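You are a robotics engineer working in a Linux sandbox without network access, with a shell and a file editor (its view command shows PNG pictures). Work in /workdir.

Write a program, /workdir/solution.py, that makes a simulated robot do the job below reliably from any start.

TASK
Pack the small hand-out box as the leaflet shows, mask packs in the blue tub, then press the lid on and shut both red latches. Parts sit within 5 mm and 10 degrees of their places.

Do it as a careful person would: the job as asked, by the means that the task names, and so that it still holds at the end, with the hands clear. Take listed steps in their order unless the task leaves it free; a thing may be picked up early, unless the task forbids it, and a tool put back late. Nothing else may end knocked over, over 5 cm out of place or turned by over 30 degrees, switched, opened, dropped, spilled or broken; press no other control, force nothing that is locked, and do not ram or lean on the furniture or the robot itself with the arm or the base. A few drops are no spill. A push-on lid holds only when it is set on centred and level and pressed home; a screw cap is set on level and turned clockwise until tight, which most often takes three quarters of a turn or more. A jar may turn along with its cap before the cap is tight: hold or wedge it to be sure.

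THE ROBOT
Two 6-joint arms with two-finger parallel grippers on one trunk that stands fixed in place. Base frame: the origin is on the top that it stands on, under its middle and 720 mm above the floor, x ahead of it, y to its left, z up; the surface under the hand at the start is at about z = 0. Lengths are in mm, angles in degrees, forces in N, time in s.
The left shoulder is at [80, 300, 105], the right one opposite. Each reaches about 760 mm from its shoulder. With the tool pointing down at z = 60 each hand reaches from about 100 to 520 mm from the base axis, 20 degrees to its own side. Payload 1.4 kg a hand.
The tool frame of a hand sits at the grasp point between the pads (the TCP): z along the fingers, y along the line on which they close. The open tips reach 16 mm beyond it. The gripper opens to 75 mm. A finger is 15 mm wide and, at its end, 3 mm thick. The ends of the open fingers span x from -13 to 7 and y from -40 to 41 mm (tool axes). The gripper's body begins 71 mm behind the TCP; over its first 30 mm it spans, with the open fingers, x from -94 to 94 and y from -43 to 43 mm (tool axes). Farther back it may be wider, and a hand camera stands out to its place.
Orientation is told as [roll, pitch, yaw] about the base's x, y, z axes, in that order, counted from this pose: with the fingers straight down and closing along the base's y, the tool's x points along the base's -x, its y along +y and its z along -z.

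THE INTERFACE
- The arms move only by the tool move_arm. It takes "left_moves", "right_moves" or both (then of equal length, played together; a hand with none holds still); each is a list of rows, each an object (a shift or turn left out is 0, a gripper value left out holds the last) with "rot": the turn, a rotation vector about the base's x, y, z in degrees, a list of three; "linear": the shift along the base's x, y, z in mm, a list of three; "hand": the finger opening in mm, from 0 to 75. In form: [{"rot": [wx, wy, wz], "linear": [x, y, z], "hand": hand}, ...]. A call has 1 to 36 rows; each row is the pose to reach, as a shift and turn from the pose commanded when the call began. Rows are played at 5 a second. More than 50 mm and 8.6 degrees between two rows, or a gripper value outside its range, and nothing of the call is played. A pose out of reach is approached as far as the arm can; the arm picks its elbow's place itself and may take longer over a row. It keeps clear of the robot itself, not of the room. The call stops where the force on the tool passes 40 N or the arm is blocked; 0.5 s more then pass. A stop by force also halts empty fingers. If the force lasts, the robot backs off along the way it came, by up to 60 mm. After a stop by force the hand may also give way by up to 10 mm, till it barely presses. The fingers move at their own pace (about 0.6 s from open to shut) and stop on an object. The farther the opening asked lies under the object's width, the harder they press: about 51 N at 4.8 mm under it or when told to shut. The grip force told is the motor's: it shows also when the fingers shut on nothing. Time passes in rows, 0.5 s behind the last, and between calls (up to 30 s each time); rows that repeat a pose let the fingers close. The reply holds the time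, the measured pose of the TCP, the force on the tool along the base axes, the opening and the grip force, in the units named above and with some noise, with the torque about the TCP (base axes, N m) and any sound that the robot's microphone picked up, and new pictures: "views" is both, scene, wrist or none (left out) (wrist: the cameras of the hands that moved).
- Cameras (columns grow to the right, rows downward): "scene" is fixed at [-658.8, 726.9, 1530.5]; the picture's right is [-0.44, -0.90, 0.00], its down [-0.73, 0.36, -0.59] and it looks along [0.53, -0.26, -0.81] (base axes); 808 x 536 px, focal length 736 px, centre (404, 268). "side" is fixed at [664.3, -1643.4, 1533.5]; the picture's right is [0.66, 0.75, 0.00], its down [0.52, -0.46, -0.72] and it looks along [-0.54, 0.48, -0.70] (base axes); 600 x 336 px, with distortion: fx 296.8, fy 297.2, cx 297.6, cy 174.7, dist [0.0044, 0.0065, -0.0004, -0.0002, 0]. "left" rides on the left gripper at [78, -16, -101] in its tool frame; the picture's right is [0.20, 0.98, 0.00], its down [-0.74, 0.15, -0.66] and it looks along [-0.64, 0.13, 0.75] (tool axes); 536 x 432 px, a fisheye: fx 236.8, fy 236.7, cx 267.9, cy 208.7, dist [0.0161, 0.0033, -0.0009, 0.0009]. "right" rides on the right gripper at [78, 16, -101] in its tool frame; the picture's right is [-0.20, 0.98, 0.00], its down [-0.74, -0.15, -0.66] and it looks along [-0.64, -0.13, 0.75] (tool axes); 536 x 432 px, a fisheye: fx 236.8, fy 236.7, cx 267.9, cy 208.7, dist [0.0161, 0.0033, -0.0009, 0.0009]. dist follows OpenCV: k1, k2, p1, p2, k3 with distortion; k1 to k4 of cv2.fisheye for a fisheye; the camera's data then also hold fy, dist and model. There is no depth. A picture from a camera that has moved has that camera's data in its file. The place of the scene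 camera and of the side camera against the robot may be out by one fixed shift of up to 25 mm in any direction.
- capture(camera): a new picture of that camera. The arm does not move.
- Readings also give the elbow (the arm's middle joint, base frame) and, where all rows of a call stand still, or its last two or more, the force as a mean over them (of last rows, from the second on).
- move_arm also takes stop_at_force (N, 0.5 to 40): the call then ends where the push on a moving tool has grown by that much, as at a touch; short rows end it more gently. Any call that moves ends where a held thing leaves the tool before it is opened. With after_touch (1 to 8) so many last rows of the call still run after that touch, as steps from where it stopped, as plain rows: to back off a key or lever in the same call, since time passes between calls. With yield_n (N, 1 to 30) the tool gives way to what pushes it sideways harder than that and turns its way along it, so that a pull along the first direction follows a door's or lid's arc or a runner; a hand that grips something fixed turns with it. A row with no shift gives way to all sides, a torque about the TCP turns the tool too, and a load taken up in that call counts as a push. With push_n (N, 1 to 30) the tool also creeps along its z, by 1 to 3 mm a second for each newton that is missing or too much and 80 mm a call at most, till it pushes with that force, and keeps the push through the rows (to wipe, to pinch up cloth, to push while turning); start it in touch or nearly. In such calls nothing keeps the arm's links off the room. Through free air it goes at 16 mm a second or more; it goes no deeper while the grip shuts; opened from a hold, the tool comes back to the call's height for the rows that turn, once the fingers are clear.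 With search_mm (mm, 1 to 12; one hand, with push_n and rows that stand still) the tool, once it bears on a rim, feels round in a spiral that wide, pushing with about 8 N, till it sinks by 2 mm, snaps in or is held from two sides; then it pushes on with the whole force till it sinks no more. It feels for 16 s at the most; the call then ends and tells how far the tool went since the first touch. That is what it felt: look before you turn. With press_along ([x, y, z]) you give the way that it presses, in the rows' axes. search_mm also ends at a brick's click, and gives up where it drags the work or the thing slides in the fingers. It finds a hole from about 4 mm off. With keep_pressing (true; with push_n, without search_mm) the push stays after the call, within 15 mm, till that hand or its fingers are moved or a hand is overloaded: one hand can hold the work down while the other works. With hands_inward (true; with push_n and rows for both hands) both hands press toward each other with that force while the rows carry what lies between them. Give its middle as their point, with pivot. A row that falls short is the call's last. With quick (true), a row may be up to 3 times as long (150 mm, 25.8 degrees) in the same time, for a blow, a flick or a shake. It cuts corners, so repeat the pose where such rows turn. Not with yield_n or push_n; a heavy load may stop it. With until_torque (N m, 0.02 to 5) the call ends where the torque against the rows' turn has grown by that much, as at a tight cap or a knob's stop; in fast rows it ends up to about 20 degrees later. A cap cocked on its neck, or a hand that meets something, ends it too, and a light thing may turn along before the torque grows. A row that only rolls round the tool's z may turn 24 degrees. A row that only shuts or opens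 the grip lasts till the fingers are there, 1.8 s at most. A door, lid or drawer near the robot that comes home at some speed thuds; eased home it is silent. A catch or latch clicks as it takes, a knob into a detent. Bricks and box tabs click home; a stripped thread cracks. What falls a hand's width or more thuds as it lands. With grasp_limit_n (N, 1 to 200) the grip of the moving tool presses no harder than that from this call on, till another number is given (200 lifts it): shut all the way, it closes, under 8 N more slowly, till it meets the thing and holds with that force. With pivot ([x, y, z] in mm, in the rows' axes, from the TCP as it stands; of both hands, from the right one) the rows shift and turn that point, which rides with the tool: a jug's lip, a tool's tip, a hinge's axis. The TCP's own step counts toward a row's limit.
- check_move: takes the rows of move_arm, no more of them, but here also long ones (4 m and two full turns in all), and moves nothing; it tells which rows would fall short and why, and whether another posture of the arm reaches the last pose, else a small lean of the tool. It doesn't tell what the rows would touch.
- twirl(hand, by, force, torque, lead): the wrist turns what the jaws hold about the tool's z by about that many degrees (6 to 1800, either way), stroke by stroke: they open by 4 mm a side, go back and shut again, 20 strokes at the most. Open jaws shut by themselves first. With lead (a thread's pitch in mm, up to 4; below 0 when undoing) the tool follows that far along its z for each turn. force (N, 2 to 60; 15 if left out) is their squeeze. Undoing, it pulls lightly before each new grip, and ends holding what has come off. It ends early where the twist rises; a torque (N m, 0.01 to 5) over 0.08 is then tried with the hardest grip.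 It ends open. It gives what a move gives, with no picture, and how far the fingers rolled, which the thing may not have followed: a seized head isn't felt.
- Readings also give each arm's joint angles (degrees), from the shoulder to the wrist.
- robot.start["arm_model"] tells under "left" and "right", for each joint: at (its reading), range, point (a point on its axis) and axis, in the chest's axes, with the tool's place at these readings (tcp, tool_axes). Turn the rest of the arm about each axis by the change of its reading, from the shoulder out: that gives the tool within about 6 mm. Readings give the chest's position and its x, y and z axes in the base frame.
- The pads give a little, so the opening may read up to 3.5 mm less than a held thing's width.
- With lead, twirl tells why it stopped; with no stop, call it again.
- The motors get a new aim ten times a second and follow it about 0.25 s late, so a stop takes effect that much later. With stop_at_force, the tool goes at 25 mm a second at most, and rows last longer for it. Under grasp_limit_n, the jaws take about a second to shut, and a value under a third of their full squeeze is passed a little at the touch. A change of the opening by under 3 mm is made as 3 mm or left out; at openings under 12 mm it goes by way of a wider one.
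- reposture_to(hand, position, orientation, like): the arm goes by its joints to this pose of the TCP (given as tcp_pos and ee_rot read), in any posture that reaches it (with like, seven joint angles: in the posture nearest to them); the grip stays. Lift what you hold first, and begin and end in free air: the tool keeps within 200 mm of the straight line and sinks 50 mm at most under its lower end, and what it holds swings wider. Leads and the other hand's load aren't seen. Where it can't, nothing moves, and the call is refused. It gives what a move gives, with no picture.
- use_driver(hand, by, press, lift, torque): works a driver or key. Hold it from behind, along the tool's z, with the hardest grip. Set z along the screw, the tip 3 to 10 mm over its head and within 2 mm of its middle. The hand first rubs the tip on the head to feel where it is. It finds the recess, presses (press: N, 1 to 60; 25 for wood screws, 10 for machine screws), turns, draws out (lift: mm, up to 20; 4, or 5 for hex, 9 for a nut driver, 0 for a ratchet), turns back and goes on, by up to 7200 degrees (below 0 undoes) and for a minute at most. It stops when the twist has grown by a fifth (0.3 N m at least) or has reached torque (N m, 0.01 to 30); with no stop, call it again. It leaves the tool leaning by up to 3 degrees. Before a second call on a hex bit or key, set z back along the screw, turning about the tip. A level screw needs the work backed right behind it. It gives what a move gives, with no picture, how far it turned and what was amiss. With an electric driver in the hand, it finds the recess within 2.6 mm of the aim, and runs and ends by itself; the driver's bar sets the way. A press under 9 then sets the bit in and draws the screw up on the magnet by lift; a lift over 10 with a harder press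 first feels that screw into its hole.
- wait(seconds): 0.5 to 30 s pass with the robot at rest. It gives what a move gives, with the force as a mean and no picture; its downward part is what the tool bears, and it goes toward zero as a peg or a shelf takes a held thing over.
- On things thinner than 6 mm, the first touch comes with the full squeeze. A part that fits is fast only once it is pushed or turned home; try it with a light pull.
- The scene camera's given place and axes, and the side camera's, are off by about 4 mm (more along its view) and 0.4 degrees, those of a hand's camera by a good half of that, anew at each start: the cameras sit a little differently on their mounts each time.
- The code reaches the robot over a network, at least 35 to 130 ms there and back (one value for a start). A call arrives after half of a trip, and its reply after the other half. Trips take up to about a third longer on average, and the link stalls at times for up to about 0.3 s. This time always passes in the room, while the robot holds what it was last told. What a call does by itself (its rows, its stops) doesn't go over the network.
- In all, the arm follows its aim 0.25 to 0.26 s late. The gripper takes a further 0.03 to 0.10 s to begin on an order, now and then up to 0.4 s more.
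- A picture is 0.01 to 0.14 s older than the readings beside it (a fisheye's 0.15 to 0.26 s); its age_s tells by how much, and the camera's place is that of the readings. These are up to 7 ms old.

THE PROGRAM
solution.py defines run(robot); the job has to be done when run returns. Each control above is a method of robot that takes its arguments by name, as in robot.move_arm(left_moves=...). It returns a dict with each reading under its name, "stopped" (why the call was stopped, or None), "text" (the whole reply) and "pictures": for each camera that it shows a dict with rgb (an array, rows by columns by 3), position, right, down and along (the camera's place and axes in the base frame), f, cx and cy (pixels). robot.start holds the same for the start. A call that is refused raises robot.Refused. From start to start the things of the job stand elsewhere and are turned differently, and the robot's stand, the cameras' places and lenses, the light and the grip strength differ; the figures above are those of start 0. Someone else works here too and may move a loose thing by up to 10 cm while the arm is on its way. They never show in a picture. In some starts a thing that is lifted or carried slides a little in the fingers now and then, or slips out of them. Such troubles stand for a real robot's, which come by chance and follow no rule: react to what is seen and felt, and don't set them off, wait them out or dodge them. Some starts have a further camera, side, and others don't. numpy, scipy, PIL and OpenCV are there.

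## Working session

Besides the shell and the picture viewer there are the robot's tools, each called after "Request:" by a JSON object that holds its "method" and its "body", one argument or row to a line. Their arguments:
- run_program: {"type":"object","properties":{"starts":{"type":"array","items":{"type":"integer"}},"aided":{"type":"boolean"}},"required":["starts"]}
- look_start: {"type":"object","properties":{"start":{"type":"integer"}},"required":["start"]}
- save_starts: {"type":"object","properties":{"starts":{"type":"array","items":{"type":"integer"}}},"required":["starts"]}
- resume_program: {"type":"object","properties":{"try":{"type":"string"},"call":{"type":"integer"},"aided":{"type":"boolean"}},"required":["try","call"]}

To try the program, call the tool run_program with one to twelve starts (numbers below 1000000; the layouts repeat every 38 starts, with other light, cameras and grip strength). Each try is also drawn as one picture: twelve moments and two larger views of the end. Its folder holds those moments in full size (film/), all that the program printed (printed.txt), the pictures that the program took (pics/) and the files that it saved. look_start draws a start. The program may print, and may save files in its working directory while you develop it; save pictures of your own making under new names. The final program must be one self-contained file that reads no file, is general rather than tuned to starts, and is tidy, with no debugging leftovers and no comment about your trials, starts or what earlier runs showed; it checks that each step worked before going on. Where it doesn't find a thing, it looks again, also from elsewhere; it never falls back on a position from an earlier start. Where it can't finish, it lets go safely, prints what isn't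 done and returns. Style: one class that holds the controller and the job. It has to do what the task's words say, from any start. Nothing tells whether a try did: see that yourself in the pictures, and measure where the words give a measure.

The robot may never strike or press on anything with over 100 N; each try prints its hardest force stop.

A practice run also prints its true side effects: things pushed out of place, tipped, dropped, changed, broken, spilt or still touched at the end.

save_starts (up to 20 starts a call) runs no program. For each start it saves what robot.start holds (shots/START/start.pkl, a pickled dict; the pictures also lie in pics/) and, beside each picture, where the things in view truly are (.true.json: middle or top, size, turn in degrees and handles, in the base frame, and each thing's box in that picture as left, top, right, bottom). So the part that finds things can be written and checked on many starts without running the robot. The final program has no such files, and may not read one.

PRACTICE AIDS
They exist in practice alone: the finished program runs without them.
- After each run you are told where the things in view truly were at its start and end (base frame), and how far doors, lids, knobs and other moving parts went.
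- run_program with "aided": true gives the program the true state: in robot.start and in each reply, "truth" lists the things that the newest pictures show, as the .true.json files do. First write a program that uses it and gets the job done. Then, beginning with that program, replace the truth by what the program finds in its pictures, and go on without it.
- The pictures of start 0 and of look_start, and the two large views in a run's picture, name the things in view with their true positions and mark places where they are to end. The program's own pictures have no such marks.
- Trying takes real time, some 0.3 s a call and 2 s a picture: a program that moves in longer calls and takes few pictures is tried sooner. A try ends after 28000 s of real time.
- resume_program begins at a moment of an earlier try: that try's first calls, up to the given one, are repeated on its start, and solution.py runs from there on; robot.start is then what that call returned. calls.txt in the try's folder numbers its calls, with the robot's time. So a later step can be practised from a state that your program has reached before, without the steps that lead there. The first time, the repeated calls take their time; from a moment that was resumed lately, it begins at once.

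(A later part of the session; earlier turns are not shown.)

```bash
cd /workdir/dev; cat job.py devrun.py
```

```text
from plan import *

# ---------------------------------------------------------------- the job

ORDER = ('tub', 'mask', 'wipes', 'bottle', 'lid')
# Where each kind belongs: what takes it, and its places there.
PLACES = {'tub': ('box', [flat(-79, 0, 0, 4)]), 'mask': ('tub', [flat(0, y, 0, 3) for y in SLOTS]),
          'wipes': ('box', [flat(33.3, y, 0, 4) for y in SLOTS]), 'bottle': ('box', [flat(103.2, y, 0, 4) for y in SLOTS]),
          'lid': ('box', [flat(0, 0, 0, 70)])}
SQUEEZE = {'tub': 22, 'mask': 12, 'wipes': 12, 'bottle': 16, 'lid': 30}
# Poses to look over the table from, as polar() takes them.
VIEWS = [(-15, 330, 300, -28, 100), (-55, 330, 300, -28, 100), (-50, 260, 165, 0, 0), (-45, 330, 300, -28, -100),
         (-10, 330, 300, -28, -100), (0, 230, 260, -25, 0)]
VIEWS = {'left': [(65, 300, 290, -27, 100), (25, 300, 290, -27, 100)] + VIEWS + [(35, 160, 160, -3, 40)],
         'right': [(5, 300, 290, -27, 100)] + VIEWS + [(10, 160, 160, -3, 40)]}
PARK = {'left': (50, 160, 230, -27, 0), 'right': (28, 160, 230, -27, 0)}


class Stuck(Exception):
    """The job can't go on."""


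def paced(poses, speed):
    """Rows along the poses that start and end gently."""
    steps = np.array([gap(b, a) for a, b in zip(poses, poses[1:])])
    lengths = np.maximum(norm(steps[:, :3] * (1, 1, 1.7)) / 46, norm(steps[:, 3:]) / 8) / speed + 1e-6
    run, n = np.r_[0, np.cumsum(lengths)], 1
    while True:
        rates = np.minimum(np.minimum(np.arange(1, n + 1) / 3, np.arange(n, 0, -1) / 4), 1)
        if rates.sum() >= run[-1]:
            break
        n += 1
    ends = np.cumsum(rates) * run[-1] / rates.sum()
    return [nudge(poses[k], steps[k] * (s - run[k]) / lengths[k]) for s, k in zip(ends, np.searchsorted(run[1:-1], ends))]


def stepped(poses):
    """The poses after the first, with more between them where a step is too long for one row."""
    rows = []
    for a, b in zip(poses, poses[1:]):
        d = gap(b, a)
        n = int(max(norm(d[:3]) / 48, norm(d[3:]) / 8.2)) + 1
        rows += [nudge(a, d * k / n) for k in range(1, n + 1)]
    return rows


class Packer:
    """Drives the arms and does the job."""

    def __init__(self, robot):
        self.robot, self.reply = robot, robot.start
        self.scene = Planner(robot.start)
        self.command = {hand: read_pose(robot.start, hand) for hand in SIDE}
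        self.slack = {hand: np.zeros(6) for hand in SIDE}
        self.parked, self.last_seen = set(), {}

    def note(self, *what):  #D
        self.robot.write('%d %.0f' % (self.robot.calls, self.reply['t']), *[np.round(w, 1) if isinstance(w, (np.ndarray, float)) else w for w in what])  #D

    # ------------------------------------------------------------ moving

    def tool(self, hand):
        """Where a tool really is."""
        return nudge(self.scene.true_pose(hand, ik(hand, read_pose(self.reply, hand))), self.slack[hand])

    def reading(self, hand, T):
        """What a tool's pose reads when it really is at T."""
        return fk(hand, self.scene.joints_for(hand, nudge(T, -self.slack[hand])))

    def width(self, hand):
        return self.reply[hand + '_width']

    def held(self, hand):
        return next((thing for thing in self.scene.things if thing.holder == hand and thing.grip), None)

    def bulk(self, hand):
        """Points on a hand and on its load."""
        thing, points = self.held(hand), hand_points(self.width(hand))
        return np.vstack([points, thing_points(thing, thing.T)]) if thing else points

    def play(self, hand, poses, width=None, look=False, **stops):
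        """Sends an arm through poses, given as it reads them. Tells whether it got through."""
        poses = stepped([self.command[hand]] + list(poses) + [poses[-1]] * (3 if look else 0))
        self.parked.discard(hand)
        while poses:
            rows = np.array([gap(T, self.command[hand]) for T in poses[:36]])
            rows = rows[np.cumsum(norm(rows[:, 3:]) > 170) == 0]
            moves = [dict(linear=row[:3].tolist(), rot=row[3:].tolist()) for row in rows]
            if width is not None:
                moves[0]['hand'] = float(np.clip(width, 0, 75))
            way, poses = [self.command[hand]] + poses[:len(rows)], poses[len(rows):]
            self.reply = self.robot.move_arm(**{hand + '_moves': moves}, views='wrist' if look and not poses else 'none', **stops)
            self.command[hand], now = way[-1], read_pose(self.reply, hand)
            if self.reply['stopped'] or 'out of reach' in self.reply['text'] or norm(gap(now, way[-1])[:3]) > 40:
                self.note('stop', (self.reply['stopped'] or [r for k, r in self.reply.items() if 'reach' in k])[:75], gap(now, way[-1]), self.reply[hand + '_ft_force'])  #D
                self.command[hand] = now
                if "row's line" in (self.reply['stopped'] or ''):
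                    line = [nudge(a, gap(b, a) * f) for a, b in zip(way, way[1:]) for f in np.linspace(0, 1, 11)]
                    self.command[hand] = min(line, key=lambda T: norm(T[:3, 3] - now[:3, 3]))
                return False
        return True

    def travel(self, hand, goal, width=None, look=False):
        """Goes over the things on the table to a pose."""
        way = self.scene.route(hand, self.tool(hand), self.scene.eased(hand, goal), self.bulk(hand))
        return self.play(hand, paced([self.command[hand]] + [self.reading(hand, T) for T in way[1:]], 1.0), width, look)

    def lift(self, hand, rise, look=False):
        """Goes straight up, at least until the hand is clear of all on the table."""
        T = self.tool(hand)
        way = self.scene.climb(hand, T, self.bulk(hand), rise)
        self.play(hand, paced([self.command[hand]] + [self.reading(hand, T) for T in way[1:]], 1.0), look=look)

    def glide(self, hand, goal, pace=6.0, width=None, look=False, **stops):
        """Goes straight to a pose near by, making up for how far the arm trails its command."""
        d = gap(self.reading(hand, goal), read_pose(self.reply, hand))
        n = int(max(norm(d[:3]) / pace, norm(d[3:]) / 4)) + 4
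        rates = np.minimum(np.minimum(np.arange(1, n + 1), np.arange(n, 0, -1)), 4)
        shares = np.r_[np.cumsum(rates) / rates.sum(), 1]
        return self.play(hand, [nudge(self.command[hand], d * share) for share in shares], width, look, **stops)

    def sink(self, hand, goal):
        """Goes down to a pose near by, for a picture from there."""
        self.play(hand, paced([self.command[hand], self.reading(hand, self.scene.eased(hand, goal))], 0.4), look=True)

    def line_up(self, hand, goal, height, within):
        """Creeps down from a height until the tool is right over goal(0). Joints that keep moving one way trail least."""
        for rise in height - np.arange(0, 7, 2):
            self.glide(hand, goal(rise), 2)
            off = gap(self.tool(hand), goal(rise))
            self.note('   line', off)  #D
            if norm(off[:2]) < within and norm(off[3:]) < within:
                break

    def fingers(self, hand, width, **limit):
        self.play(hand, [self.command[hand]] * 2, width, **limit)

    def park(self, hand):
        if hand not in self.parked and self.travel(hand, polar(hand, *PARK[hand])):
            self.parked.add(hand)

    # ------------------------------------------------------------ looking

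    def shot(self, hand):
        if hand not in self.reply['pictures']:
            self.play(hand, [self.command[hand]], look=True)
        return self.scene.shot(hand, self.reply)

    def look(self, hand):
        """Brings the estimate up to date from a hand's picture. Things that are gone from their places are forgotten."""
        shot = self.shot(hand)
        lost = self.scene.follow(shot)
        self.slack[hand] = shot.slack
        self.note('look', shot.slack, ' '.join('%s%.2f/%d' % (t.kind[:2] + '*' * bool(t.holder), *s) for t, s in shot.shares.items() if s[1] > 14 and (s[0] < 0.6 or t.holder or s[1] > 100)), 'LOST' * len(lost))  #D
        self.robot.looked(self, shot)  #D
        for thing in lost:
            if not thing.packed and thing.kind != 'box':
                self.last_seen[thing.kind] = self.scene.place(thing, shot)[:3, 3]
                self.scene.remove(thing)
        return lost

    def scan(self, hand, views):
        """Pictures from some of the poses that look over the table."""
        self.park(other(hand))
        shots = []
        for view in views:
            self.travel(hand, polar(hand, *view), 0, look=True)
            shots.append(self.shot(hand))
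        return shots

    def survey(self):
        """Finds all the things, and how the arms and cameras differ from their readings."""
        scene = self.scene
        shots = self.scan('left', VIEWS['left']) + self.scan('right', VIEWS['right'])
        if not scene.find_box(shots):
            raise Stuck('the box was not found')
        for kind in COUNTS:
            scene.find(shots, kind)
        tips = [scene.add('fingers', np.eye(4), np.full(6, 0.3)) for _ in SIDE]
        for thing, hand in zip(tips, SIDE):
            thing.holder = hand
        scene.fit(shots, scene.things, (6, 4, 3, 3))
        for thing in tips:
            scene.remove(thing)
        self.note('survey', *[(t.kind, t.T[:2, 3].round().tolist(), round(heading(t.T))) for t in scene.things])  #D

    def search(self, kind):
        """Looks for the things of a kind that are missing, first near where one was last seen."""
        def distance(choice):
            T = polar(choice[0], *choice[1])
            ray = T[:3, :3] @ (-0.35, 0, 1)
            return norm((T[:3, 3] - ray * T[2, 3] / ray[2] - self.last_seen.get(kind, 0))[:2]) + 100 * (choice[0] in self.parked)

        known, shots = len(self.all(kind)), []
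        for hand, view in sorted([(hand, view) for hand in SIDE for view in VIEWS[hand]], key=distance):
            shots += self.scan(hand, [view])
            self.look(hand)
            self.scene.find(shots[-4:], kind)
            if len(self.all(kind)) > known and len(shots) > 1:
                return
        raise Stuck(f'a {kind} was not found')

    # ------------------------------------------------------------ carrying

    def all(self, kind):
        return [thing for thing in self.scene.things if thing.kind == kind]

    def loose(self, kind):
        return [thing for thing in self.all(kind) if not thing.packed]

    def container(self, kind):
        return self.all(PLACES[kind][0])[0]

    def vacant(self, kind):
        """The places of a kind that are to be filled next: a row grows from its first thing on."""
        places = [self.container(kind).T @ T for T in PLACES[kind][1]]
        away = [min([norm(t.T[:2, 3] - T[:2, 3]) for t in self.all(kind) if t.packed], default=34) for T in places]
        free = [(a, T) for a, T in zip(away, places) if a > 17]
        return [T for a, T in free if a < min(a for a, _ in free) + 17]

    def misfit(self, thing):
        """How far a thing is from its nearest place: along the container's axes, and in degrees."""
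        T = inv(self.container(thing.kind).T) @ thing.T
        place = min(PLACES[thing.kind][1], key=lambda place: norm(place[:3, 3] - T[:3, 3]))
        middle = thing.bounds.mean(0)
        turn = min(norm(gap(T, place @ S)[3:]) for S in turns(thing.kind))
        return apply(T, middle) - apply(place, middle), np.degrees(np.arccos(min(T[2, 2], 1))) if thing.kind == 'bottle' else turn

    def reach(self, carry):
        """Brings the open hand down round a thing. Tells whether it got there."""
        hand, thing, grip, scene = carry.hand, carry.thing, carry.grip, self.scene
        thing.T = thing.T @ carry.turn

        def goal(back):
            return pose(thing.T[:3, :3] @ grip.leaning(carry.lean) @ UP * back) @ thing.T @ grip.leaned(carry.lean)

        opening = grip.opening(carry.lean)
        clear = apply(thing.T, thing.bounds[1])[2] - apply(thing.T, grip.at)[2] + grip.depth + 8
        self.travel(hand, scene.aloft(hand, goal(clear), hand_points(opening)), opening, look=True)
        scene.doubt(thing, (4, 4, 0.1, 0.1, 0.1, 3))
        if thing in self.look(hand):
            return False
        self.sink(hand, goal(clear + 6))
        scene.doubt(thing, (1, 1, 0.1, 0.1, 0.1, 0.5))
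        if thing in self.look(hand):
            return False
        self.note('   over', gap(self.tool(hand), goal(clear + 6)))  #D
        self.line_up(hand, goal, clear, 2.2)
        for _ in range(3):
            self.glide(hand, goal(0), 5, stop_at_force=8)
            off = gap(self.tool(hand), goal(0))
            self.note('   at', off)  #D
            if norm(off[:2]) < 3 and -4.5 < off[2] < 2.5:
                return True
        self.glide(hand, goal(clear), 10)
        return False

    def take(self, carry):
        """Picks a thing up. Tells whether the hand has it."""
        hand, thing, grip = carry.hand, carry.thing, carry.grip
        if not self.reach(carry):
            return False
        self.fingers(hand, 0, grasp_limit_n=SQUEEZE[thing.kind])
        self.note('grip', self.width(hand), self.reply[hand + '_gripper_force'])  #D
        if abs(self.width(hand) - grip.thickness + 1) > 5:
            self.fingers(hand, grip.opening(carry.lean))
            self.scene.doubt(thing, STANDING / 2)
            return False
        self.scene.grasp(thing, hand, self.tool(hand), grip)
        return True

    def holds(self, hand, thing):
        """Whether the fingers still have a thing. If not, it is to be looked for."""
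        if self.width(hand) > 0.45 * thing.grip.thickness:
            return True
        self.last_seen[thing.kind] = self.tool(hand)[:3, 3]
        self.scene.remove(thing)
        return False

    def check_load(self, hand, thing):
        """Looks at a carried thing and what lies below it. Tells whether the hand still has it."""
        if not self.holds(hand, thing):
            return False
        was = thing.T  #D
        shot = self.shot(hand)
        slid = self.scene.slid(shot, thing)
        if not slid:
            self.scene.loosen([thing], (1, 0.2, 1, 0.3, 1.5, 0.3), apply(thing.T, thing.grip.at))
        self.look(hand)
        self.note('   in hand', gap(thing.T, was), self.width(hand), 'SLID' * slid)  #D
        return True

    def put(self, hand, thing, frame, place, entry):
        """Sets a carried thing down at a place on the frame, or on the table if there is none."""
        scene = self.scene

        def goal(rise):
            return raised(frame.T @ place if frame else place, rise) @ inv(thing.T)

        def off():
            return gap(self.tool(hand) @ thing.T, goal(0) @ thing.T)

        self.travel(hand, scene.aloft(hand, goal(entry), self.bulk(hand)), look=True)
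        self.shaken()
        if not self.check_load(hand, thing):
            return
        for attempt in range(4):
            self.sink(hand, goal(entry + 9))
            if not self.check_load(hand, thing):
                return
            self.note('   over', off())  #D
            self.line_up(hand, goal, entry + 3, 1.2)
            if self.glide(hand, goal(max(entry - 18, 5)), 4, stop_at_force=6) or off()[2] < entry - 12:
                self.note('   in', off())  #D
                self.glide(hand, goal(-4), 4, stop_at_force=6)
            if off()[2] > 2:
                self.note('   short', off())  #D
                self.glide(hand, goal(-4), 3, stop_at_force=7)
            self.note('   down', off())  #D
            if off()[2] < 3.5:
                break
        self.let_go(hand, thing)

    def shaken(self):
        """Allows that the box has been nudged, with all that is in it."""
        box = self.all('box')[0]
        self.scene.loosen([box] + [t for t in self.scene.things if t.packed], (1, 1, 0, 0, 0, 0.3), box.T[:3, 3])

    def let_go(self, hand, thing):
        """Opens the hand a little, lifts it off and looks where the thing has come to rest."""
        self.scene.release(thing, self.tool(hand), (2, 2, 1.5, 2, 1.5, 2))
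        self.fingers(hand, thing.grip.thickness + 2 * RELEASE)
        self.lift(hand, 35, look=True)
        self.shaken()
        if thing not in self.look(hand):
            shift, turn = self.misfit(thing)
            thing.packed = np.abs(shift).max() < 5 and turn < 8
            self.note('rests', shift, turn, thing.packed)  #D

    def drag(self, carry):
        """Draws a thing over the table."""
        hand, thing = carry.hand, carry.thing
        if not self.reach(carry):
            return
        self.fingers(hand, 0, grasp_limit_n=10)
        hold = inv(thing.T) @ self.tool(hand)
        d = gap(carry.place @ carry.turn, thing.T)
        way = [self.reading(hand, raised(nudge(thing.T, d * f), 1) @ hold) for f in np.linspace(0.1, 1, 10)]
        self.play(hand, paced([self.command[hand]] + way, 0.35))
        self.fingers(hand, carry.grip.opening(carry.lean) + 4)
        thing.T = self.tool(hand) @ inv(hold)
        thing.T = flat(*thing.T[:2, 3], heading(thing.T))
        self.scene.doubt(thing, STANDING / 2, anew=True)
        self.glide(hand, self.tool(hand) @ pose((0, 0, -30)), 10)

    def advance(self, kind):
        """Makes one trip toward packing the things of a kind."""
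        if not self.loose(kind) or self.last_seen:
            wanted = next(iter(self.last_seen), kind)
            self.search(wanted)
            self.last_seen.pop(wanted, None)
            return
        places = self.vacant(kind)
        carry = self.scene.choose(self.loose(kind), places)
        if carry.cost == np.inf:
            raise Stuck(f'a {kind} is out of reach')
        final = any(carry.place is place for place in places)
        frame = self.container(kind) if final else self.all('box')[0] if carry.place[2, 3] > 9 else None
        place = (inv(frame.T) if frame else np.eye(4)) @ carry.place @ carry.end_turn
        self.note('====', kind, carry.hand, carry.cost, 'lean', carry.lean, 'at', carry.grip.at, carry.thing.T[:2, 3], '->', place[:3, 3], 'drag' * carry.drag)  #D
        self.park(other(carry.hand))
        if carry.drag:
            self.drag(carry)
        elif self.take(carry):
            self.put(carry.hand, carry.thing, frame, place, ENTRY[kind] if final else 10)

    def step(self):
        """Does the next thing that the job needs. Tells whether there was one."""
        if not self.scene.things:
            self.survey()
            return True
        for kind in ORDER:
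            if sum(thing.packed for thing in self.all(kind)) < COUNTS[kind]:
                self.advance(kind)
                return True
        return False

    def run(self):
        try:
            for _ in range(self.robot.steps):
                self.robot.checkpoint(self)  #D
                if not self.step():
                    break
        except Stuck as why:
            print('Not done:', why)
        self.robot.checkpoint(self)  #D
        for hand in SIDE:
            self.park(hand)
from job import *
import pickle, json, os, traceback, time
np.set_printoptions(precision=1, suppress=True, linewidth=200)


def overlay(sc, shot, k=1.5):
    im = cv2.resize(shot.rgb, None, fx=k, fy=k, interpolation=cv2.INTER_CUBIC)
    e = sc.measure(shot, sc.things, 3)
    for z, c in zip(e['uv'], e['good']):
        cv2.circle(im, tuple(np.round(((z + .5) * k - .5) * 16).astype(int)), 11, (255, 0, 255) if c > 0.3 else (255, 255, 0), -1, cv2.LINE_AA, 4)
    return im


class Logged:
    def __init__(self, robot, steps):
        self.robot, self.start, self.Refused, self.calls, self.steps = robot, robot.start, robot.Refused, 0, steps
        self.job = None
        os.makedirs('ck', exist_ok=True)
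        os.makedirs('snap', exist_ok=True)
        os.makedirs('look', exist_ok=True)

    def __getattr__(self, name):
        def call(**kw):
            r = getattr(self.robot, name)(**kw)
            self.calls += 1
            slim = dict(r, pictures={c: {k: v for k, v in p.items() if k != 'rgb'} for c, p in r['pictures'].items()})
            with open('log.pkl', 'ab') as f:
                pickle.dump((self.calls, name, kw, slim), f)
            if r['pictures'] and self.job:
                pickle.dump(dump(dict(self.job.__dict__, robot=None, reply=None)), open('snap/%03d.pkl' % self.calls, 'wb'))
            sound = [l for l in r['text'].split('\n') if not l.startswith(('left', 'right', 'chest', 'head', 't:', 'stopped'))]
            if sound:
                self.write(self.calls, 'TEXT', sound)
            return r
        return call

    def write(self, *what):
        with open('notes.txt', 'a') as f:
            print(*what, file=f)

    def checkpoint(self, job):
        pickle.dump(dump(dict(job.__dict__, robot=None)), open('ck/%03d.pkl' % self.calls, 'wb'))

    def looked(self, job, shot):
        cv2.imwrite('look/%03d.jpg' % self.calls, overlay(job.scene, shot)[:, :, ::-1])


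def dump(state):
    import io
    f = io.BytesIO()
    p = pickle.Pickler(f)
    p.persistent_id = lambda o: o.__name__ if isinstance(o, type) and globals().get(o.__name__) is o and o.__module__ == Packer.__module__ or isinstance(o, type) and o in (Thing, Planner, Grip, Carry, Shot) else None
    p.dump(state)
    return f.getvalue()


def load(path):
    import io
    u = pickle.Unpickler(io.BytesIO(pickle.load(open(path, 'rb'))))
    u.persistent_load = lambda name: globals()[name]
    state = u.load()
    for t in state['scene'].things:
        t.marks, t.solids, t.clear_solids, t.bounds = MARKS[t.kind], SOLIDS[t.kind], CLEAR_SOLIDS.get(t.kind, []), BOUNDS[t.kind]
    return state


def begin(robot, cls=None):
    conf = json.load(open('/workdir/dev/conf.json'))
    robot = Logged(robot, conf.get('steps', 60))
    global ORDER
    ORDER = conf.get('order', ORDER)
    SQUEEZE.update(conf.get('squeeze', {}))
    job = (cls or Packer).__new__(cls or Packer)
    if robot.start['t'] > 0.5:
        path = '/workdir/runs/%s/ck/%03d.pkl' % tuple(conf['resume'])
        job.__dict__.update(load(path if os.path.exists(path) else path.replace('/ck/', '/snap/')), robot=robot, reply=robot.start)
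        robot.calls = conf['resume'][1]
    else:
        job.__init__(robot)
    robot.job = job
    return job


def run(robot):
    try:
        begin(robot).run()
    except Exception:
        print(traceback.format_exc())
```

```bash
cd /workdir/dev; cat ex5.py ex6.py; cat t11.py t13.py t15.py; cat replay.py lk.py pk.py
```

```text
from devrun import *
HINGE = np.array([158, 0, 55.5])

class Ex(Packer):
    def sweep(self, hand, F, R, first):
        """F: box frame with +x toward the latch; R: tool axes in it."""
        V = np.vstack([finger(0, s, 0) for s in (1, -1)]) @ R.T
        tip, up = V[[0, 1, 2, 3, 8, 9, 10, 11]], V[[4, 5, 6, 7, 12, 13, 14, 15]]
        d = R[:, 2] * (1, 0, 1)
        n = unit(np.array([d[2], 0, -d[0]]))
        k = np.argmax((tip + up) @ n)
        along = unit((tip[k] - up[k]) * (1, 0, 1))
        self.note('tau', np.degrees(np.arctan2(-along[0], -along[2])))
        def at(angle, reach=None, out=0.0):
            a = np.radians(angle)
            reach = np.interp(angle, (-27, 73), (12, 6))
            p = HINGE + 29.7 * np.array([np.cos(a), 0, np.sin(a)]) + along * reach - n * out
            return F @ pose(p - tip[k] * (1, 0, 1) - R[:, 2] * 12 * (0, 1, 0), R)
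        start = nudge(at(first), np.r_[F[:3, 0] * 16, 0, 0, 0])
        self.travel(hand, raised(start, 45), 0, look=True)
        self.sink(hand, start)
        self.glide(hand, at(first, out=3), look=True)
        trail = gap(self.command[hand], read_pose(self.reply, hand))
        self.play(hand, [nudge(self.reading(hand, at(a)), trail) for a in np.arange(first, 56, 5)] + [nudge(self.reading(hand, at(60)), trail)], look=True)
        self.note('swept', F[:3, :3].T @ gap(self.tool(hand), at(60))[:3], F[:3, :3].T @ self.reply[hand + '_ft_force'], self.truth())
        return at

    def truth(self):
        return [(t['centre'], t['yaw']) for t in self.reply.get('truth', []) if 'box' in t['name']]

    def run(self):
        sc = self.scene
        box = self.all('box')[0]
        lid = self.all('lid')[0]
        box.T = flat(237, 207, 92)
        lid.T = box.T @ flat(0, 0, 0, 70)
        for t in list(sc.things):
            if t not in (box, lid):
                sc.remove(t)
        Fs = {'right': box.T @ flat(0, 0, 180), 'left': box.T}
        ats = {}
        for hand, F in Fs.items():
            R = max([ry(30 if hand == 'right' else 15) @ rz(a) @ DOWN for a in (90, -90)], key=lambda R: margin(ik(hand, F @ pose((190, 0, 60), R))))
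            ats[hand] = self.sweep(hand, F, R, 50 if hand == 'right' else -27)
        for k in range(8):
            moves = {h + '_moves': [dict(linear=(-F[:3, 0] * 2.5 * f).tolist()) for f in (0.3, 0.7, 1, 1, 1, 1)] for h, F in Fs.items()}
            self.reply = self.robot.move_arm(**moves, views='wrist')
            for h, F in Fs.items():
                self.command[h] = nudge(self.command[h], np.r_[-F[:3, 0] * 2.5, 0, 0, 0])
            self.note(k, *[(F[:3, :3].T @ gap(self.tool(h), ats[h](73))[:3], F[:3, :3].T @ self.reply[h + '_ft_force']) for h, F in Fs.items()], self.truth())
        moves = {h + '_moves': [dict(linear=(F[:3, 0] * 40 * f).tolist()) for f in (0.1, 0.2, 0.3, 0.4, 0.5, 0.7, 1, 1, 1, 1)] for h, F in Fs.items()}
        self.reply = self.robot.move_arm(**moves, views='wrist')
        self.note(self.truth())

def run(robot):
    try:
        begin(robot, Ex).run()
    except Exception:
        print(traceback.format_exc())
from devrun import *
K = np.array([100, 100, 100, 22, 18, 10.])
class Ex(Packer):
    def run(self):
        box = self.all('box')[0]
        Fs = {'right': box.T @ flat(0, 0, 180), 'left': box.T}
        q0 = {h: ik(h, read_pose(self.reply, h)) for h in SIDE}
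        for k in range(8):
            moves = {}
            for h, F in Fs.items():
                q = ik(h, read_pose(self.reply, h))
                pts, ax, T = chain(h, q)
                tip = apply(T, (0, 0, 10))
                tau = np.sum(ax * np.cross((tip - pts) / 1000, -F[:3, 0] * 2.5), 1)
                d = gap(fk(h, q + np.degrees(tau / K)), T)
                moves[h + '_moves'] = [dict(linear=(d[:3] * f).tolist(), rot=(d[3:] * f).tolist()) for f in (0.3, 0.7, 1, 1, 1, 1)]
                self.note('  dq', h, np.degrees(tau / K) * 10)
            self.reply = self.robot.move_arm(**moves, views='wrist')
            for h, F in Fs.items():
                q = ik(h, read_pose(self.reply, h))
                pts, ax, T = chain(h, q)
                tau = np.sum(ax * (np.cross((T[:3, 3] - pts) / 1000, self.reply[h + '_ft_force']) + self.reply[h + '_torque']), 1)
                self.note(k, h, F[:3, :3].T @ gap(T, fk(h, q0[h]))[:3], F[:3, :3].T @ self.reply[h + '_ft_force'], (q - q0[h]) * 10, tau * 10)

def run(robot):
    try:
        begin(robot, Ex).run()
    except Exception:
        print(traceback.format_exc())
from tv import *
from plan import *
rng=np.random.default_rng(0)
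for s in range(38):
    B=[T for k,T in truth_of(s) if k=='box'][0]; out=[]
    for e in (1,-1):
        F=B@flat(0,0,90-90*e); p=apply(F,(187,0,45)); row=[]
        for h in SIDE:
            best={}
            for name,spin in (('front',0),('side',90),('side',-90)):
                for tau in range(50,-31,-10):
                    Ts=np.array([F@pose((187,0,z),ry(tau)@rx(l)@rz(spin)@DOWN)@pose((0,0,-16)) for l in (0,-15,15,-30,30,-45,45) for z in (38,)])
                    ok=margin(ik(h,Ts))>3
                    if ok.any(): ok[ok]&=Room([]).clearance(Ts[ok],hand_points(0))>3
                    if ok.any(): best[name]=max(best.get(name,(-99,0)),(tau,-(0,15,15,30,30,45,45)[np.argmax(ok)])); break
            row.append(h[0]+' '+'/'.join('%d,%d'%(best[n][0],-best[n][1]) if n in best else '-' for n in ('front','side')))
        out.append('(%4d,%4d) %-16s %-16s'%(*p[:2],*row))
    print('%2d %4d %4d %4d'%(s,*B[:2,3],heading(B)),' | '.join(out))
from replay import *
from t12 import draw
from scipy.optimize import least_squares
P0=dict(hx=162,hz=56,L=27.5,t=1.5,w=34,lip=16,lw=31.5,lt=2.5,tab=8.5,tw=22,tt=2.5,tu=26.5,u0=-1.5)
def parts(p,a):
    T=pose((p['hx'],0,p['hz']),ry(-a)); L=p['L']
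    return [apply(T,corners(b)) for b in (slab(p['u0'],L,-p['w'],p['w'],-p['t'],p['t']),slab(L-p['lt'],L,-p['lw'],p['lw'],0,p['lip']),slab(p['tu']-p['tt'],p['tu'],-p['tw'],p['tw'],-p['tab'],0))]
items=[('013_start0',48,-10),('013_start0',49,-10),('013_start0',50,-10),('015_start0',48,-10),('015_start0',49,-10),('016_start0',66,-10),('016_start0',67,-10),('015_start0',59,80),('015_start0',60,80),('016_start0',78,80),('016_start0',-78,80),('016_start0',77,80),('016_start0',-77,80)]
data=[]
for run,n,a in items:
    sc,shs=snap(run,abs(n)); sh=[s for s in shs if s.hand=='left'][0] if n<0 else [s for s in shs if s.hand=='right' or len(shs)==1][0]
    lid=[t for t in sc.things if t.kind=='lid'][0]
    tr=[t for t in log(run)[abs(n)][2].get('truth',[]) if 'box' in t['name']]
    if tr: lid.T=flat(*np.add(tr[0]['centre'][:2],(3,-2)),tr[0]['yaw'],70.2)
    sc.things=[lid]; sc.cov=np.eye(2*NA+6)*1e-6; sc.doubt(lid,(3,3,2,1,1,1)); sc.seek(sh,[lid]); sc.fit([sh],[lid])
    F=lid.T@flat(0,0,0,-70.2)
    if apply(inv(F),sh.tool[:3,3])[0]<0: F=F@flat(0,0,180)
    lat=Thing('box',F); lat.solids=[slab(0,0,0,0,0,0)]; lat.clear_solids=[]; sc.things=[lat]
    data.append([sc,sh,lat,a,F,(run[:3],n)])
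def setm(lat,p,a): lat.marks=[outline(RED,V) for V in parts(p,a)]
p=dict(P0); names=['hx','hz','L','w','lip','lw','tab','tw','tu']
for it in range(14):
    m=len(names); N=m+7*len(data); H=np.zeros((N,N)); g=np.zeros(N); H[:m,:m]=np.eye(m)/2**2
    for i,(sc,sh,lat,a,F,_) in enumerate(data):
        setm(lat,p,a); reach=8 if it<4 else 4
        e=sc.measure(sh,[lat],reach)
        base=parts(p,a); cols=[]
        for nm in names+['a']:
            new=parts(p,a+.1) if nm=='a' else parts(dict(p,**{nm:p[nm]+.1}),a)
            dV=np.array([(b-c)*10 for b,c in zip(new,base)]); aa,bb,f=e['abf'].T; aa=aa.astype(int); bb=bb.astype(int)
            d=dV[e['mark'],aa]*(1-f[:,None])+dV[e['mark'],bb]*f[:,None]
            cols.append(np.sum((d@lat.T[:3,:3].T)*e['across'],1)*e['scale'])
        J=np.c_[np.array(cols).T,sc.slopes(e,apply(lat.T,(160,0,60)))]; w=e['clarity']/(1+(e['off']/(.45*reach))**2)**2/1.
        k=np.r_[:m,m+7*i+np.arange(7)]; H[np.ix_(k,k)]+=J.T@(J*w[:,None]); g[k]+=J.T@(w*e['off'])
        pr=np.array([20,2,2,2,.4,.4,.4])**-2.; k=k[m:]; H[k,k]+=pr
        g[k[1:]]-=pr[1:]*gap(lat.T@pose((160,0,60)),F@pose((160,0,60)))
    st=np.linalg.solve(H,g)
    for nm,d in zip(names,st): p[nm]+=d
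    for i,D in enumerate(data):
        s=st[m+7*i:m+7*i+7]; D[3]+=s[0]; D[2].T=nudge(D[2].T@pose((160,0,60)),s[1:])@pose((-160,0,-60))
print({k:round(float(v),1) for k,v in p.items()}); C=np.linalg.inv(H); ims=[]
for i,(sc,sh,lat,a,F,nm) in enumerate(data):
    print(nm,sh.hand,'angle %.1f +-%.1f'%(a,C[m+7*i,m+7*i]**.5),gap(inv(F)@lat.T@pose((160,0,60)),pose((160,0,60))))
    k=4; im=cv2.resize((255*(sh.rgb/255.)**0.7).astype(np.uint8),None,fx=k,fy=k,interpolation=cv2.INTER_CUBIC)
    draw(im,sh,lat.T,parts(p,a),k,(0,255,0)); c=(sh.project(apply(F,(170,0,65)))*k).astype(int); c=np.clip(c,(200,260),(536*k-200,304*k-260))
    ims.append(im[c[1]-260:c[1]+260,c[0]-200:c[0]+200])
sheet([ims[i] for i in (0,3,6,7,8,9,10,12)],cols=4)
from replay import *
np.set_printoptions(precision=2)
h='right'; cmd=load(folder('015_start0')+'/ck/061.pkl')['command'][h]; L=log('016_start0'); L={n:L[n] for n in L if n<=77}; L.update(log('017_start0'))
E=[];Tq=[]
for n in sorted(L):
    name,kw,r=L[n]
    if n>83: break
    if h+'_moves' in kw:
        w=kw[h+'_moves'][-1]; cmd=nudge(cmd,np.r_[w['linear'],w.get('rot',[0,0,0])])
        q=ik(h,read_pose(r,h)); pts,ax,T=chain(h,q)
        tau=np.sum(ax*(np.cross((T[:3,3]-pts)/1000,r[h+'_ft_force'])+r[h+'_torque']),1)
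        print(n,q-ik(h,cmd),tau,r[h+'_torque'])
        if n>=65: E.append(np.radians(q-ik(h,cmd))); Tq.append(tau)
E=np.array(E);Tq=np.array(Tq)
print([np.polyfit(E[:,j],Tq[:,j],1).round(1) for j in range(6)]); print(q)
from devrun import *
import glob, sys
def sheet(ims, name='a', cols=2, labels=None):
    ims=[np.ascontiguousarray(i) for i in ims]
    if labels is not None:
        for i,l in zip(ims,labels): cv2.putText(i,str(l),(4,18),0,0.55,(255,255,0),2)
    while len(ims)%cols: ims.append(np.zeros_like(ims[0]))
    cv2.imwrite('/workdir/v/'+name+'.png',np.vstack([np.hstack(ims[i:i+cols]) for i in range(0,len(ims),cols)])[:,:,::-1])
def folder(run): return glob.glob(f'/workdir/runs/{run}')[0]
def log(run):
    out={}; files=sorted(f for f in glob.glob(folder(run)+'/pics/*.png') if os.path.basename(f)[:3]!='000' and ('left' in f or 'right' in f))
    files.sort(key=lambda f:int(os.path.basename(f).split('_')[0]))
    with open(folder(run)+'/log.pkl','rb') as f:
        while True:
            try: n,name,kw,r=pickle.load(f)
            except EOFError: break
            out[n]=(name,kw,r)
    need=[p for n in out for c,p in sorted(out[n][2]['pictures'].items()) if c in SIDE]
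    for p,f in zip(need[::-1],files[::-1]): p['file']=f
    return out
def filled(r):
    return dict(r,pictures={c:dict(p,rgb=cv2.imread(p['file'])[:,:,::-1]) for c,p in r['pictures'].items() if 'file' in p})
LOUD=[]
class Done(Exception): pass
class Fake:
    Refused=KeyError; steps=99
    def __init__(s,run,at,until,looked=None):
        s.L,s.calls,s.until,s.cb=log(run),at,until,looked
    def __getattr__(s,name):
        def call(**kw):
            s.calls+=1
            if s.calls>s.until or s.calls not in s.L: raise Done
            return filled(s.L[s.calls][2])
        return call
    def checkpoint(s,job): pass
    def write(s,*w):
        if LOUD: print(*w)
    def looked(s,job,shot):
        if s.cb: s.cb(job,shot)
def job_at(run,call,looked=None,until=None):
    at=max(int(os.path.basename(f)[:-4]) for f in glob.glob(folder(run)+'/ck/*.pkl') if int(os.path.basename(f)[:-4])<=call)
    job=Packer.__new__(Packer); job.__dict__.update(load(folder(run)+'/ck/%03d.pkl'%at),robot=Fake(run,at,until or call,looked))
    return job
def rerun(run,call,until,looked=None):
    job=job_at(run,call,looked,until)
    try: job.run()
    except Done: pass
    return job

_L={}
def snap(run,n):
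    """scene as it was when picture n came in, and the shots"""
    if run not in _L: _L[run]=log(run)
    st=load(folder(run)+'/snap/%03d.pkl'%n); r=filled(_L[run][n][2])
    return st['scene'],[st['scene'].shot(h,r) for h in r['pictures'] if h in SIDE]
from replay import *
run=sys.argv[1]; L=log(run); ims=[]; names=sys.argv[2].split(',')
for n in names:
    f=glob.glob(f'{folder(run)}/look/{int(n):03d}.jpg') if n[0]!='+' else []
    if f: im=cv2.imread(f[0])[:,:,::-1]
    else:
        im=cv2.resize(list(filled(L[int(n)][2])['pictures'].values())[0]['rgb'][:304],None,fx=1.5,fy=1.5,interpolation=cv2.INTER_CUBIC); im=(255*(im/255.)**0.7).astype(np.uint8)
    ims.append(im)
sheet(ims,labels=names)
from replay import *
run=sys.argv[1]; L=log(run); ims=[]; names=[]
k=float(sys.argv[3]) if len(sys.argv)>3 else 1
want=sys.argv[2]
for n in L:
    if want=='all' or ('-' in want and int(want.split('-')[0])<=n<=int(want.split('-')[1])) or str(n) in want.split(','):
        for c,p in filled(L[n][2])['pictures'].items():
            im=p['rgb'][20:280,88:448]
            ims.append(cv2.resize((255*(im/255.)**0.7).astype(np.uint8),None,fx=k,fy=k,interpolation=cv2.INTER_CUBIC)); names.append('%d%s'%(n,c[0]))
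sheet(ims,cols=int(1500/360/k),labels=names)
```

```bash
cd /workdir; cat runs/016_start0/notes.txt | tail -40; echo; cat runs/017_start0/notes.txt | tail -40; ls start0/pics; cat shots/0/pics/*scene*.true.json 2>/dev/null | head -60
```

```text
61 170 tau 20.6
65 181 swept [ 0.2  2.  -1.6] [ 3.4 -2.  -2.2] [([234.0, 211.0, 38.0], 92.0)]
65 181 tau 5.6
69 196 swept [ 1.5 -3.6 -3. ] [ 2.2  2.4 -3.4] [([235.0, 211.0, 38.0], 92.0)]
70 197 0 (array([ 5.7,  1.4, -5.2]), array([ 6.3, -1.5,  0.4])) (array([ 7. , -4.4, -6. ]), array([ 5.3, -1.9, -1.7])) [([236.0, 211.0, 38.0], 91.0)]
71 199 1 (array([ 5.2,  1.1, -5.3]), array([ 7.2, -1.6,  0.2])) (array([ 7.3, -5.2, -6.7]), array([ 4.9, -2.2,  0. ])) [([236.0, 211.0, 38.0], 91.0)]
72 201 2 (array([ 4.5,  1.2, -6.2]), array([ 8.6, -2.5,  1.3])) (array([ 6.9, -5.5, -6.7]), array([ 6.2, -2.1, -0.4])) [([236.0, 211.0, 38.0], 91.0)]
73 203 3 (array([ 3.8,  0.4, -6.9]), array([7.3, 1.4, 3.2])) (array([ 6.5, -5.5, -6.5]), array([ 6.6, -2.1,  2.1])) [([236.0, 211.0, 38.0], 91.0)]
74 205 4 (array([ 3.3,  0.3, -7.5]), array([10.5, -0.5,  3.1])) (array([ 6.3, -5.5, -6.6]), array([ 8.2, -1.7,  3.2])) [([236.0, 211.0, 38.0], 91.0)]
75 206 5 (array([ 3. ,  0.1, -8.2]), array([11.8, -0.4,  3.3])) (array([ 6. , -5.4, -6.6]), array([ 9.5, -1.6,  4.7])) [([236.0, 211.0, 38.0], 91.0)]
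76 208 6 (array([ 2.3, -0.1, -8.9]), array([11.2,  0.2,  4.9])) (array([ 5.7, -5.4, -6.6]), array([ 9.6, -0.9,  5.8])) [([236.0, 211.0, 38.0], 91.0)]
77 210 7 (array([ 1.9, -0.1, -9.1]), array([13.3, -0.6,  4.3])) (array([ 5.4, -5.3, -6.7]), array([12. , -2. ,  6.8])) [([236.0, 211.0, 38.0], 91.0)]
78 213 [([236.0, 209.0, 38.0], 91.0)]

77 210   dq right [  2.8  -0.3  -2.9 -10.5  -6.7   5.5]
77 210   dq left [  2.5   0.2   1.8   7.3 -12.6   6.2]
78 212 0 right [-0.7 -0.1  0. ] [15.4 -0.4  6. ] [ 2.2  2.4 -4.4  4.1  3.8  2.1] [-29.4 -20.4  12.4  20.6   8.3  -4.8]
78 212 0 left [-0.4  0.  -0.1] [13.2 -1.2  8.9] [ 3.6 -1.   1.  -0.7  3.1  0.8] [-21.6 -16.5 -37.  -12.1  17.9  -5.3]
78 212   dq right [  2.8  -0.3  -2.9 -10.5  -6.7   5.6]
78 212   dq left [  2.5   0.2   1.8   7.2 -12.7   6.2]
79 214 1 right [-1.5 -0.6  0.7] [14.5  3.7  8. ] [ 4.4  2.9 -7.3  7.   6.2  4.8] [-41.2 -27.3  -2.1  13.   10.8  -3.7]
79 214 1 left [-0.8  0.1 -0.7] [14.4  1.1 14.6] [ 5.7 -1.7  2.9 -2.6  5.1  4.1] [-25.  -26.6 -44.8  -6.3  21.7  -6.2]
79 214   dq right [  2.8  -0.2  -2.9 -10.6  -6.7   5.6]
79 214   dq left [  2.5   0.2   1.8   7.1 -12.7   6.2]
80 TEXT ['heard: click']
80 215 2 right [-4.1 -0.7  1.7] [18.5  1.7  6.3] [  7.4   4.6 -11.5   6.6   7.6   8.8] [-42.6 -21.3  14.1  22.8  12.7  -5.3]
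80 215 2 left [-1.9  1.5 -2.1] [15.8 -1.7 17. ] [ 8.5 -5.2  9.2 -5.8  7.2  6.2] [-25.2 -30.8 -57.7 -12.   22.   -6.3]
80 215   dq right [  2.8  -0.2  -2.9 -10.6  -6.7   5.6]
80 215   dq left [  2.5   0.2   1.8   7.  -12.7   6.2]
81 217 3 right [-4.6 -0.9  1.8] [20.1  4.2  8.5] [  8.4   4.5 -11.4   6.1   8.3  10.8] [-54.3 -28.6   6.5  20.9  15.8  -5.2]
81 217 3 left [-2.4  1.7 -2.7] [18.2 -2.5 19.9] [ 9.6 -5.9 11.2 -7.1  7.2  6.2] [-29.2 -36.  -68.7 -14.9  24.3  -6.7]
81 217   dq right [  2.8  -0.2  -2.9 -10.7  -6.6   5.6]
81 217   dq left [  2.4   0.2   1.8   7.  -12.7   6.2]
82 219 4 right [-5.4 -1.5  1.9] [22.5  5.   9.9] [ 11.8   3.5 -11.9   6.3  14.2  14.5] [-61.4 -33.7   5.6  22.8  17.4  -6.1]
82 219 4 left [-3.2  1.8 -3.5] [22.8 -0.7 23.7] [ 11.3  -8.8  15.1 -10.5   7.1   7. ] [-37.8 -43.  -77.7 -14.4  31.6  -9.1]
82 219   dq right [  2.8  -0.2  -2.9 -10.7  -6.6   5.6]
82 219   dq left [  2.4   0.2   1.8   7.  -12.8   6.2]
83 221 5 right [-6.  -1.3  1.6] [29.1 -0.3  8.1] [ 12.6   5.5 -14.    7.   15.1  15.1] [-56.7 -26.9  33.3  41.5  17.8  -9.2]
83 221 5 left [-3.8  1.5 -4.8] [23.3 -1.1 25.8] [ 13.5  -7.6  17.2 -13.1   7.5   8.2] [-39.3 -47.1 -83.7 -14.8  31.9  -8.4]
83 221   dq right [  2.8  -0.2  -2.9 -10.8  -6.6   5.6]
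83 221   dq left [  2.4   0.2   1.8   6.9 -12.8   6.2]
84 TEXT ['stops so far: 1, the hardest at 40 N']
84 222 6 right [-2.6 -0.6  0.9] [3.5 1.6 0.7] [ 11.4   5.5 -16.3  16.5  22.6  13. ] [-11.8  -2.1   2.    3.    3.9  -1.2]
84 222 6 left [ 2.6  0.5 -4.6] [ 5.  -0.4  4. ] [ 13.9 -13.   18.9 -23.3  26.    6. ] [ -9.   -7.3 -15.1  -4.1   6.7  -1.3]
84 222   dq right [  2.8  -0.2  -2.9 -10.8  -6.8   5.6]
84 222   dq left [  2.5   0.2   1.8   6.9 -12.8   6.2]
85 TEXT ['stops so far: 1, the hardest at 40 N']
85 224 7 right [-2.5 -1.4  0.8] [ 6.8 -1.7 -1. ] [ 13.9   6.4 -19.1  21.3  27.1  13. ] [-8.3  3.8 19.2 13.4  4.2 -2.3]
85 224 7 left [ 2.5  0.  -5.7] [ 5.9 -0.7  5.4] [ 16.8 -11.9  20.5 -26.1  28.2   6. ] [ -9.8 -10.5 -20.4  -5.6   7.9  -2.1]
000_left.json
000_left.png
000_right.json
000_right.png
000_scene.json
000_scene.png
000_side.json
000_side.png
{"time_s": 0.0, "things": [{"name": "hand-out box", "centre": [235.0, 209.0, 38.0], "size": [326.0, 215.0, 75.0], "yaw": 91.0, "tilt": 0, "foot_top_z": [0.0, 75.0], "box": [359, 224, 506, 345]}, {"name": "mask tub", "centre": [532.0, 252.0, 22.0], "size": [112.0, 190.0, 44.0], "yaw": 92.0, "tilt": 0, "foot_top_z": [0.0, 44.0], "box": [331, 186, 382, 246]}, {"name": "face mask pack", "centre": [592.0, 389.0, 28.0], "size": [100.0, 18.0, 56.0], "yaw": -2.0, "tilt": 0, "foot_top_z": [0.0, 56.0], "box": [298, 190, 319, 231]}, {"name": "pocket wipes pack", "centre": [162.0, -212.0, 28.0], "size": [100.0, 21.0, 56.0], "yaw": -28.0, "tilt": 0, "foot_top_z": [0.0, 56.0], "box": [583, 226, 599, 269]}, {"name": "pocket gel bottle", "centre": [430.0, -328.0, 33.0], "size": [26.0, 26.0, 66.0], "yaw": 161.0, "tilt": 0, "foot_top_z": [0.0, 66.0], "box": [564, 152, 577, 174]}, {"name": "face mask pack", "centre": [332.0, 448.0, 28.0], "size":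 [100.0, 18.0, 56.0], "yaw": -6.0, "tilt": 0, "foot_top_z": [0.0, 56.0], "box": [315, 269, 336, 315]}, {"name": "pocket wipes pack", "centre": [241.0, -81.0, 28.0], "size": [100.0, 21.0, 56.0], "yaw": -72.0, "tilt": 0, "foot_top_z": [0.0, 56.0], "box": [515, 225, 546, 261]}, {"name": "pocket gel bottle", "centre": [430.0, 100.0, 33.0], "size": [26.0, 26.0, 66.0], "yaw": 90.0, "tilt": 0, "foot_top_z": [0.0, 66.0], "box": [429, 204, 439, 226]}, {"name": "face mask pack", "centre": [181.0, 653.0, 28.0], "size": [100.0, 18.0, 56.0], "yaw": -45.0, "tilt": 0, "foot_top_z": [0.0, 56.0], "box": [252, 350, 281, 400]}, {"name": "pocket wipes pack", "centre": [491.0, -178.0, 28.0], "size": [100.0, 21.0, 56.0], "yaw": 170.0, "tilt": 0, "foot_top_z": [0.0, 56.0], "box": [503, 148, 523, 186]}, {"name": "pocket gel bottle", "centre": [409.0, 36.0, 33.0], "size": [26.0, 26.0, 66.0], "yaw": -73.0, "tilt": 0, "foot_top_z": [0.0, 66.0], "box": [454, 201, 464, 223]}, {"name": "face mask pack", "centre": [114.0, 417.0, 28.0], "size": [100.0, 18.0, 56.0], "yaw": -8.0, "tilt": 0, "foot_top_z": [0.0, 56.0], "box": [364, 333, 385, 383]}, {"name": "pocket wipes pack", "centre": [344.0, -54.0, 28.0], "size": [100.0, 21.0, 56.0], "yaw": 138.0, "tilt": 0, "foot_top_z": [0.0, 56.0], "box": [493, 199, 509, 239]}, {"name": "pocket gel bottle", "centre": [561.0, 135.0, 33.0], "size": [26.0, 26.0, 66.0], "yaw": -133.0, "tilt": 0, "foot_top_z": [0.0, 66.0]}, {"name": "face mask pack", "centre": [234.0, 460.0, 28.0], "size": [100.0, 18.0, 56.0], "yaw": 85.0, "tilt": 0, "foot_top_z": [0.0, 56.0], "box": [314, 309, 358, 340]}, {"name": "pocket wipes pack", "centre": [311.0, -344.0, 28.0], "size": [100.0, 21.0, 56.0], "yaw": -70.0, "tilt": 0, "foot_top_z": [0.0, 56.0], "box": [586, 174, 615, 208]}]}
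```

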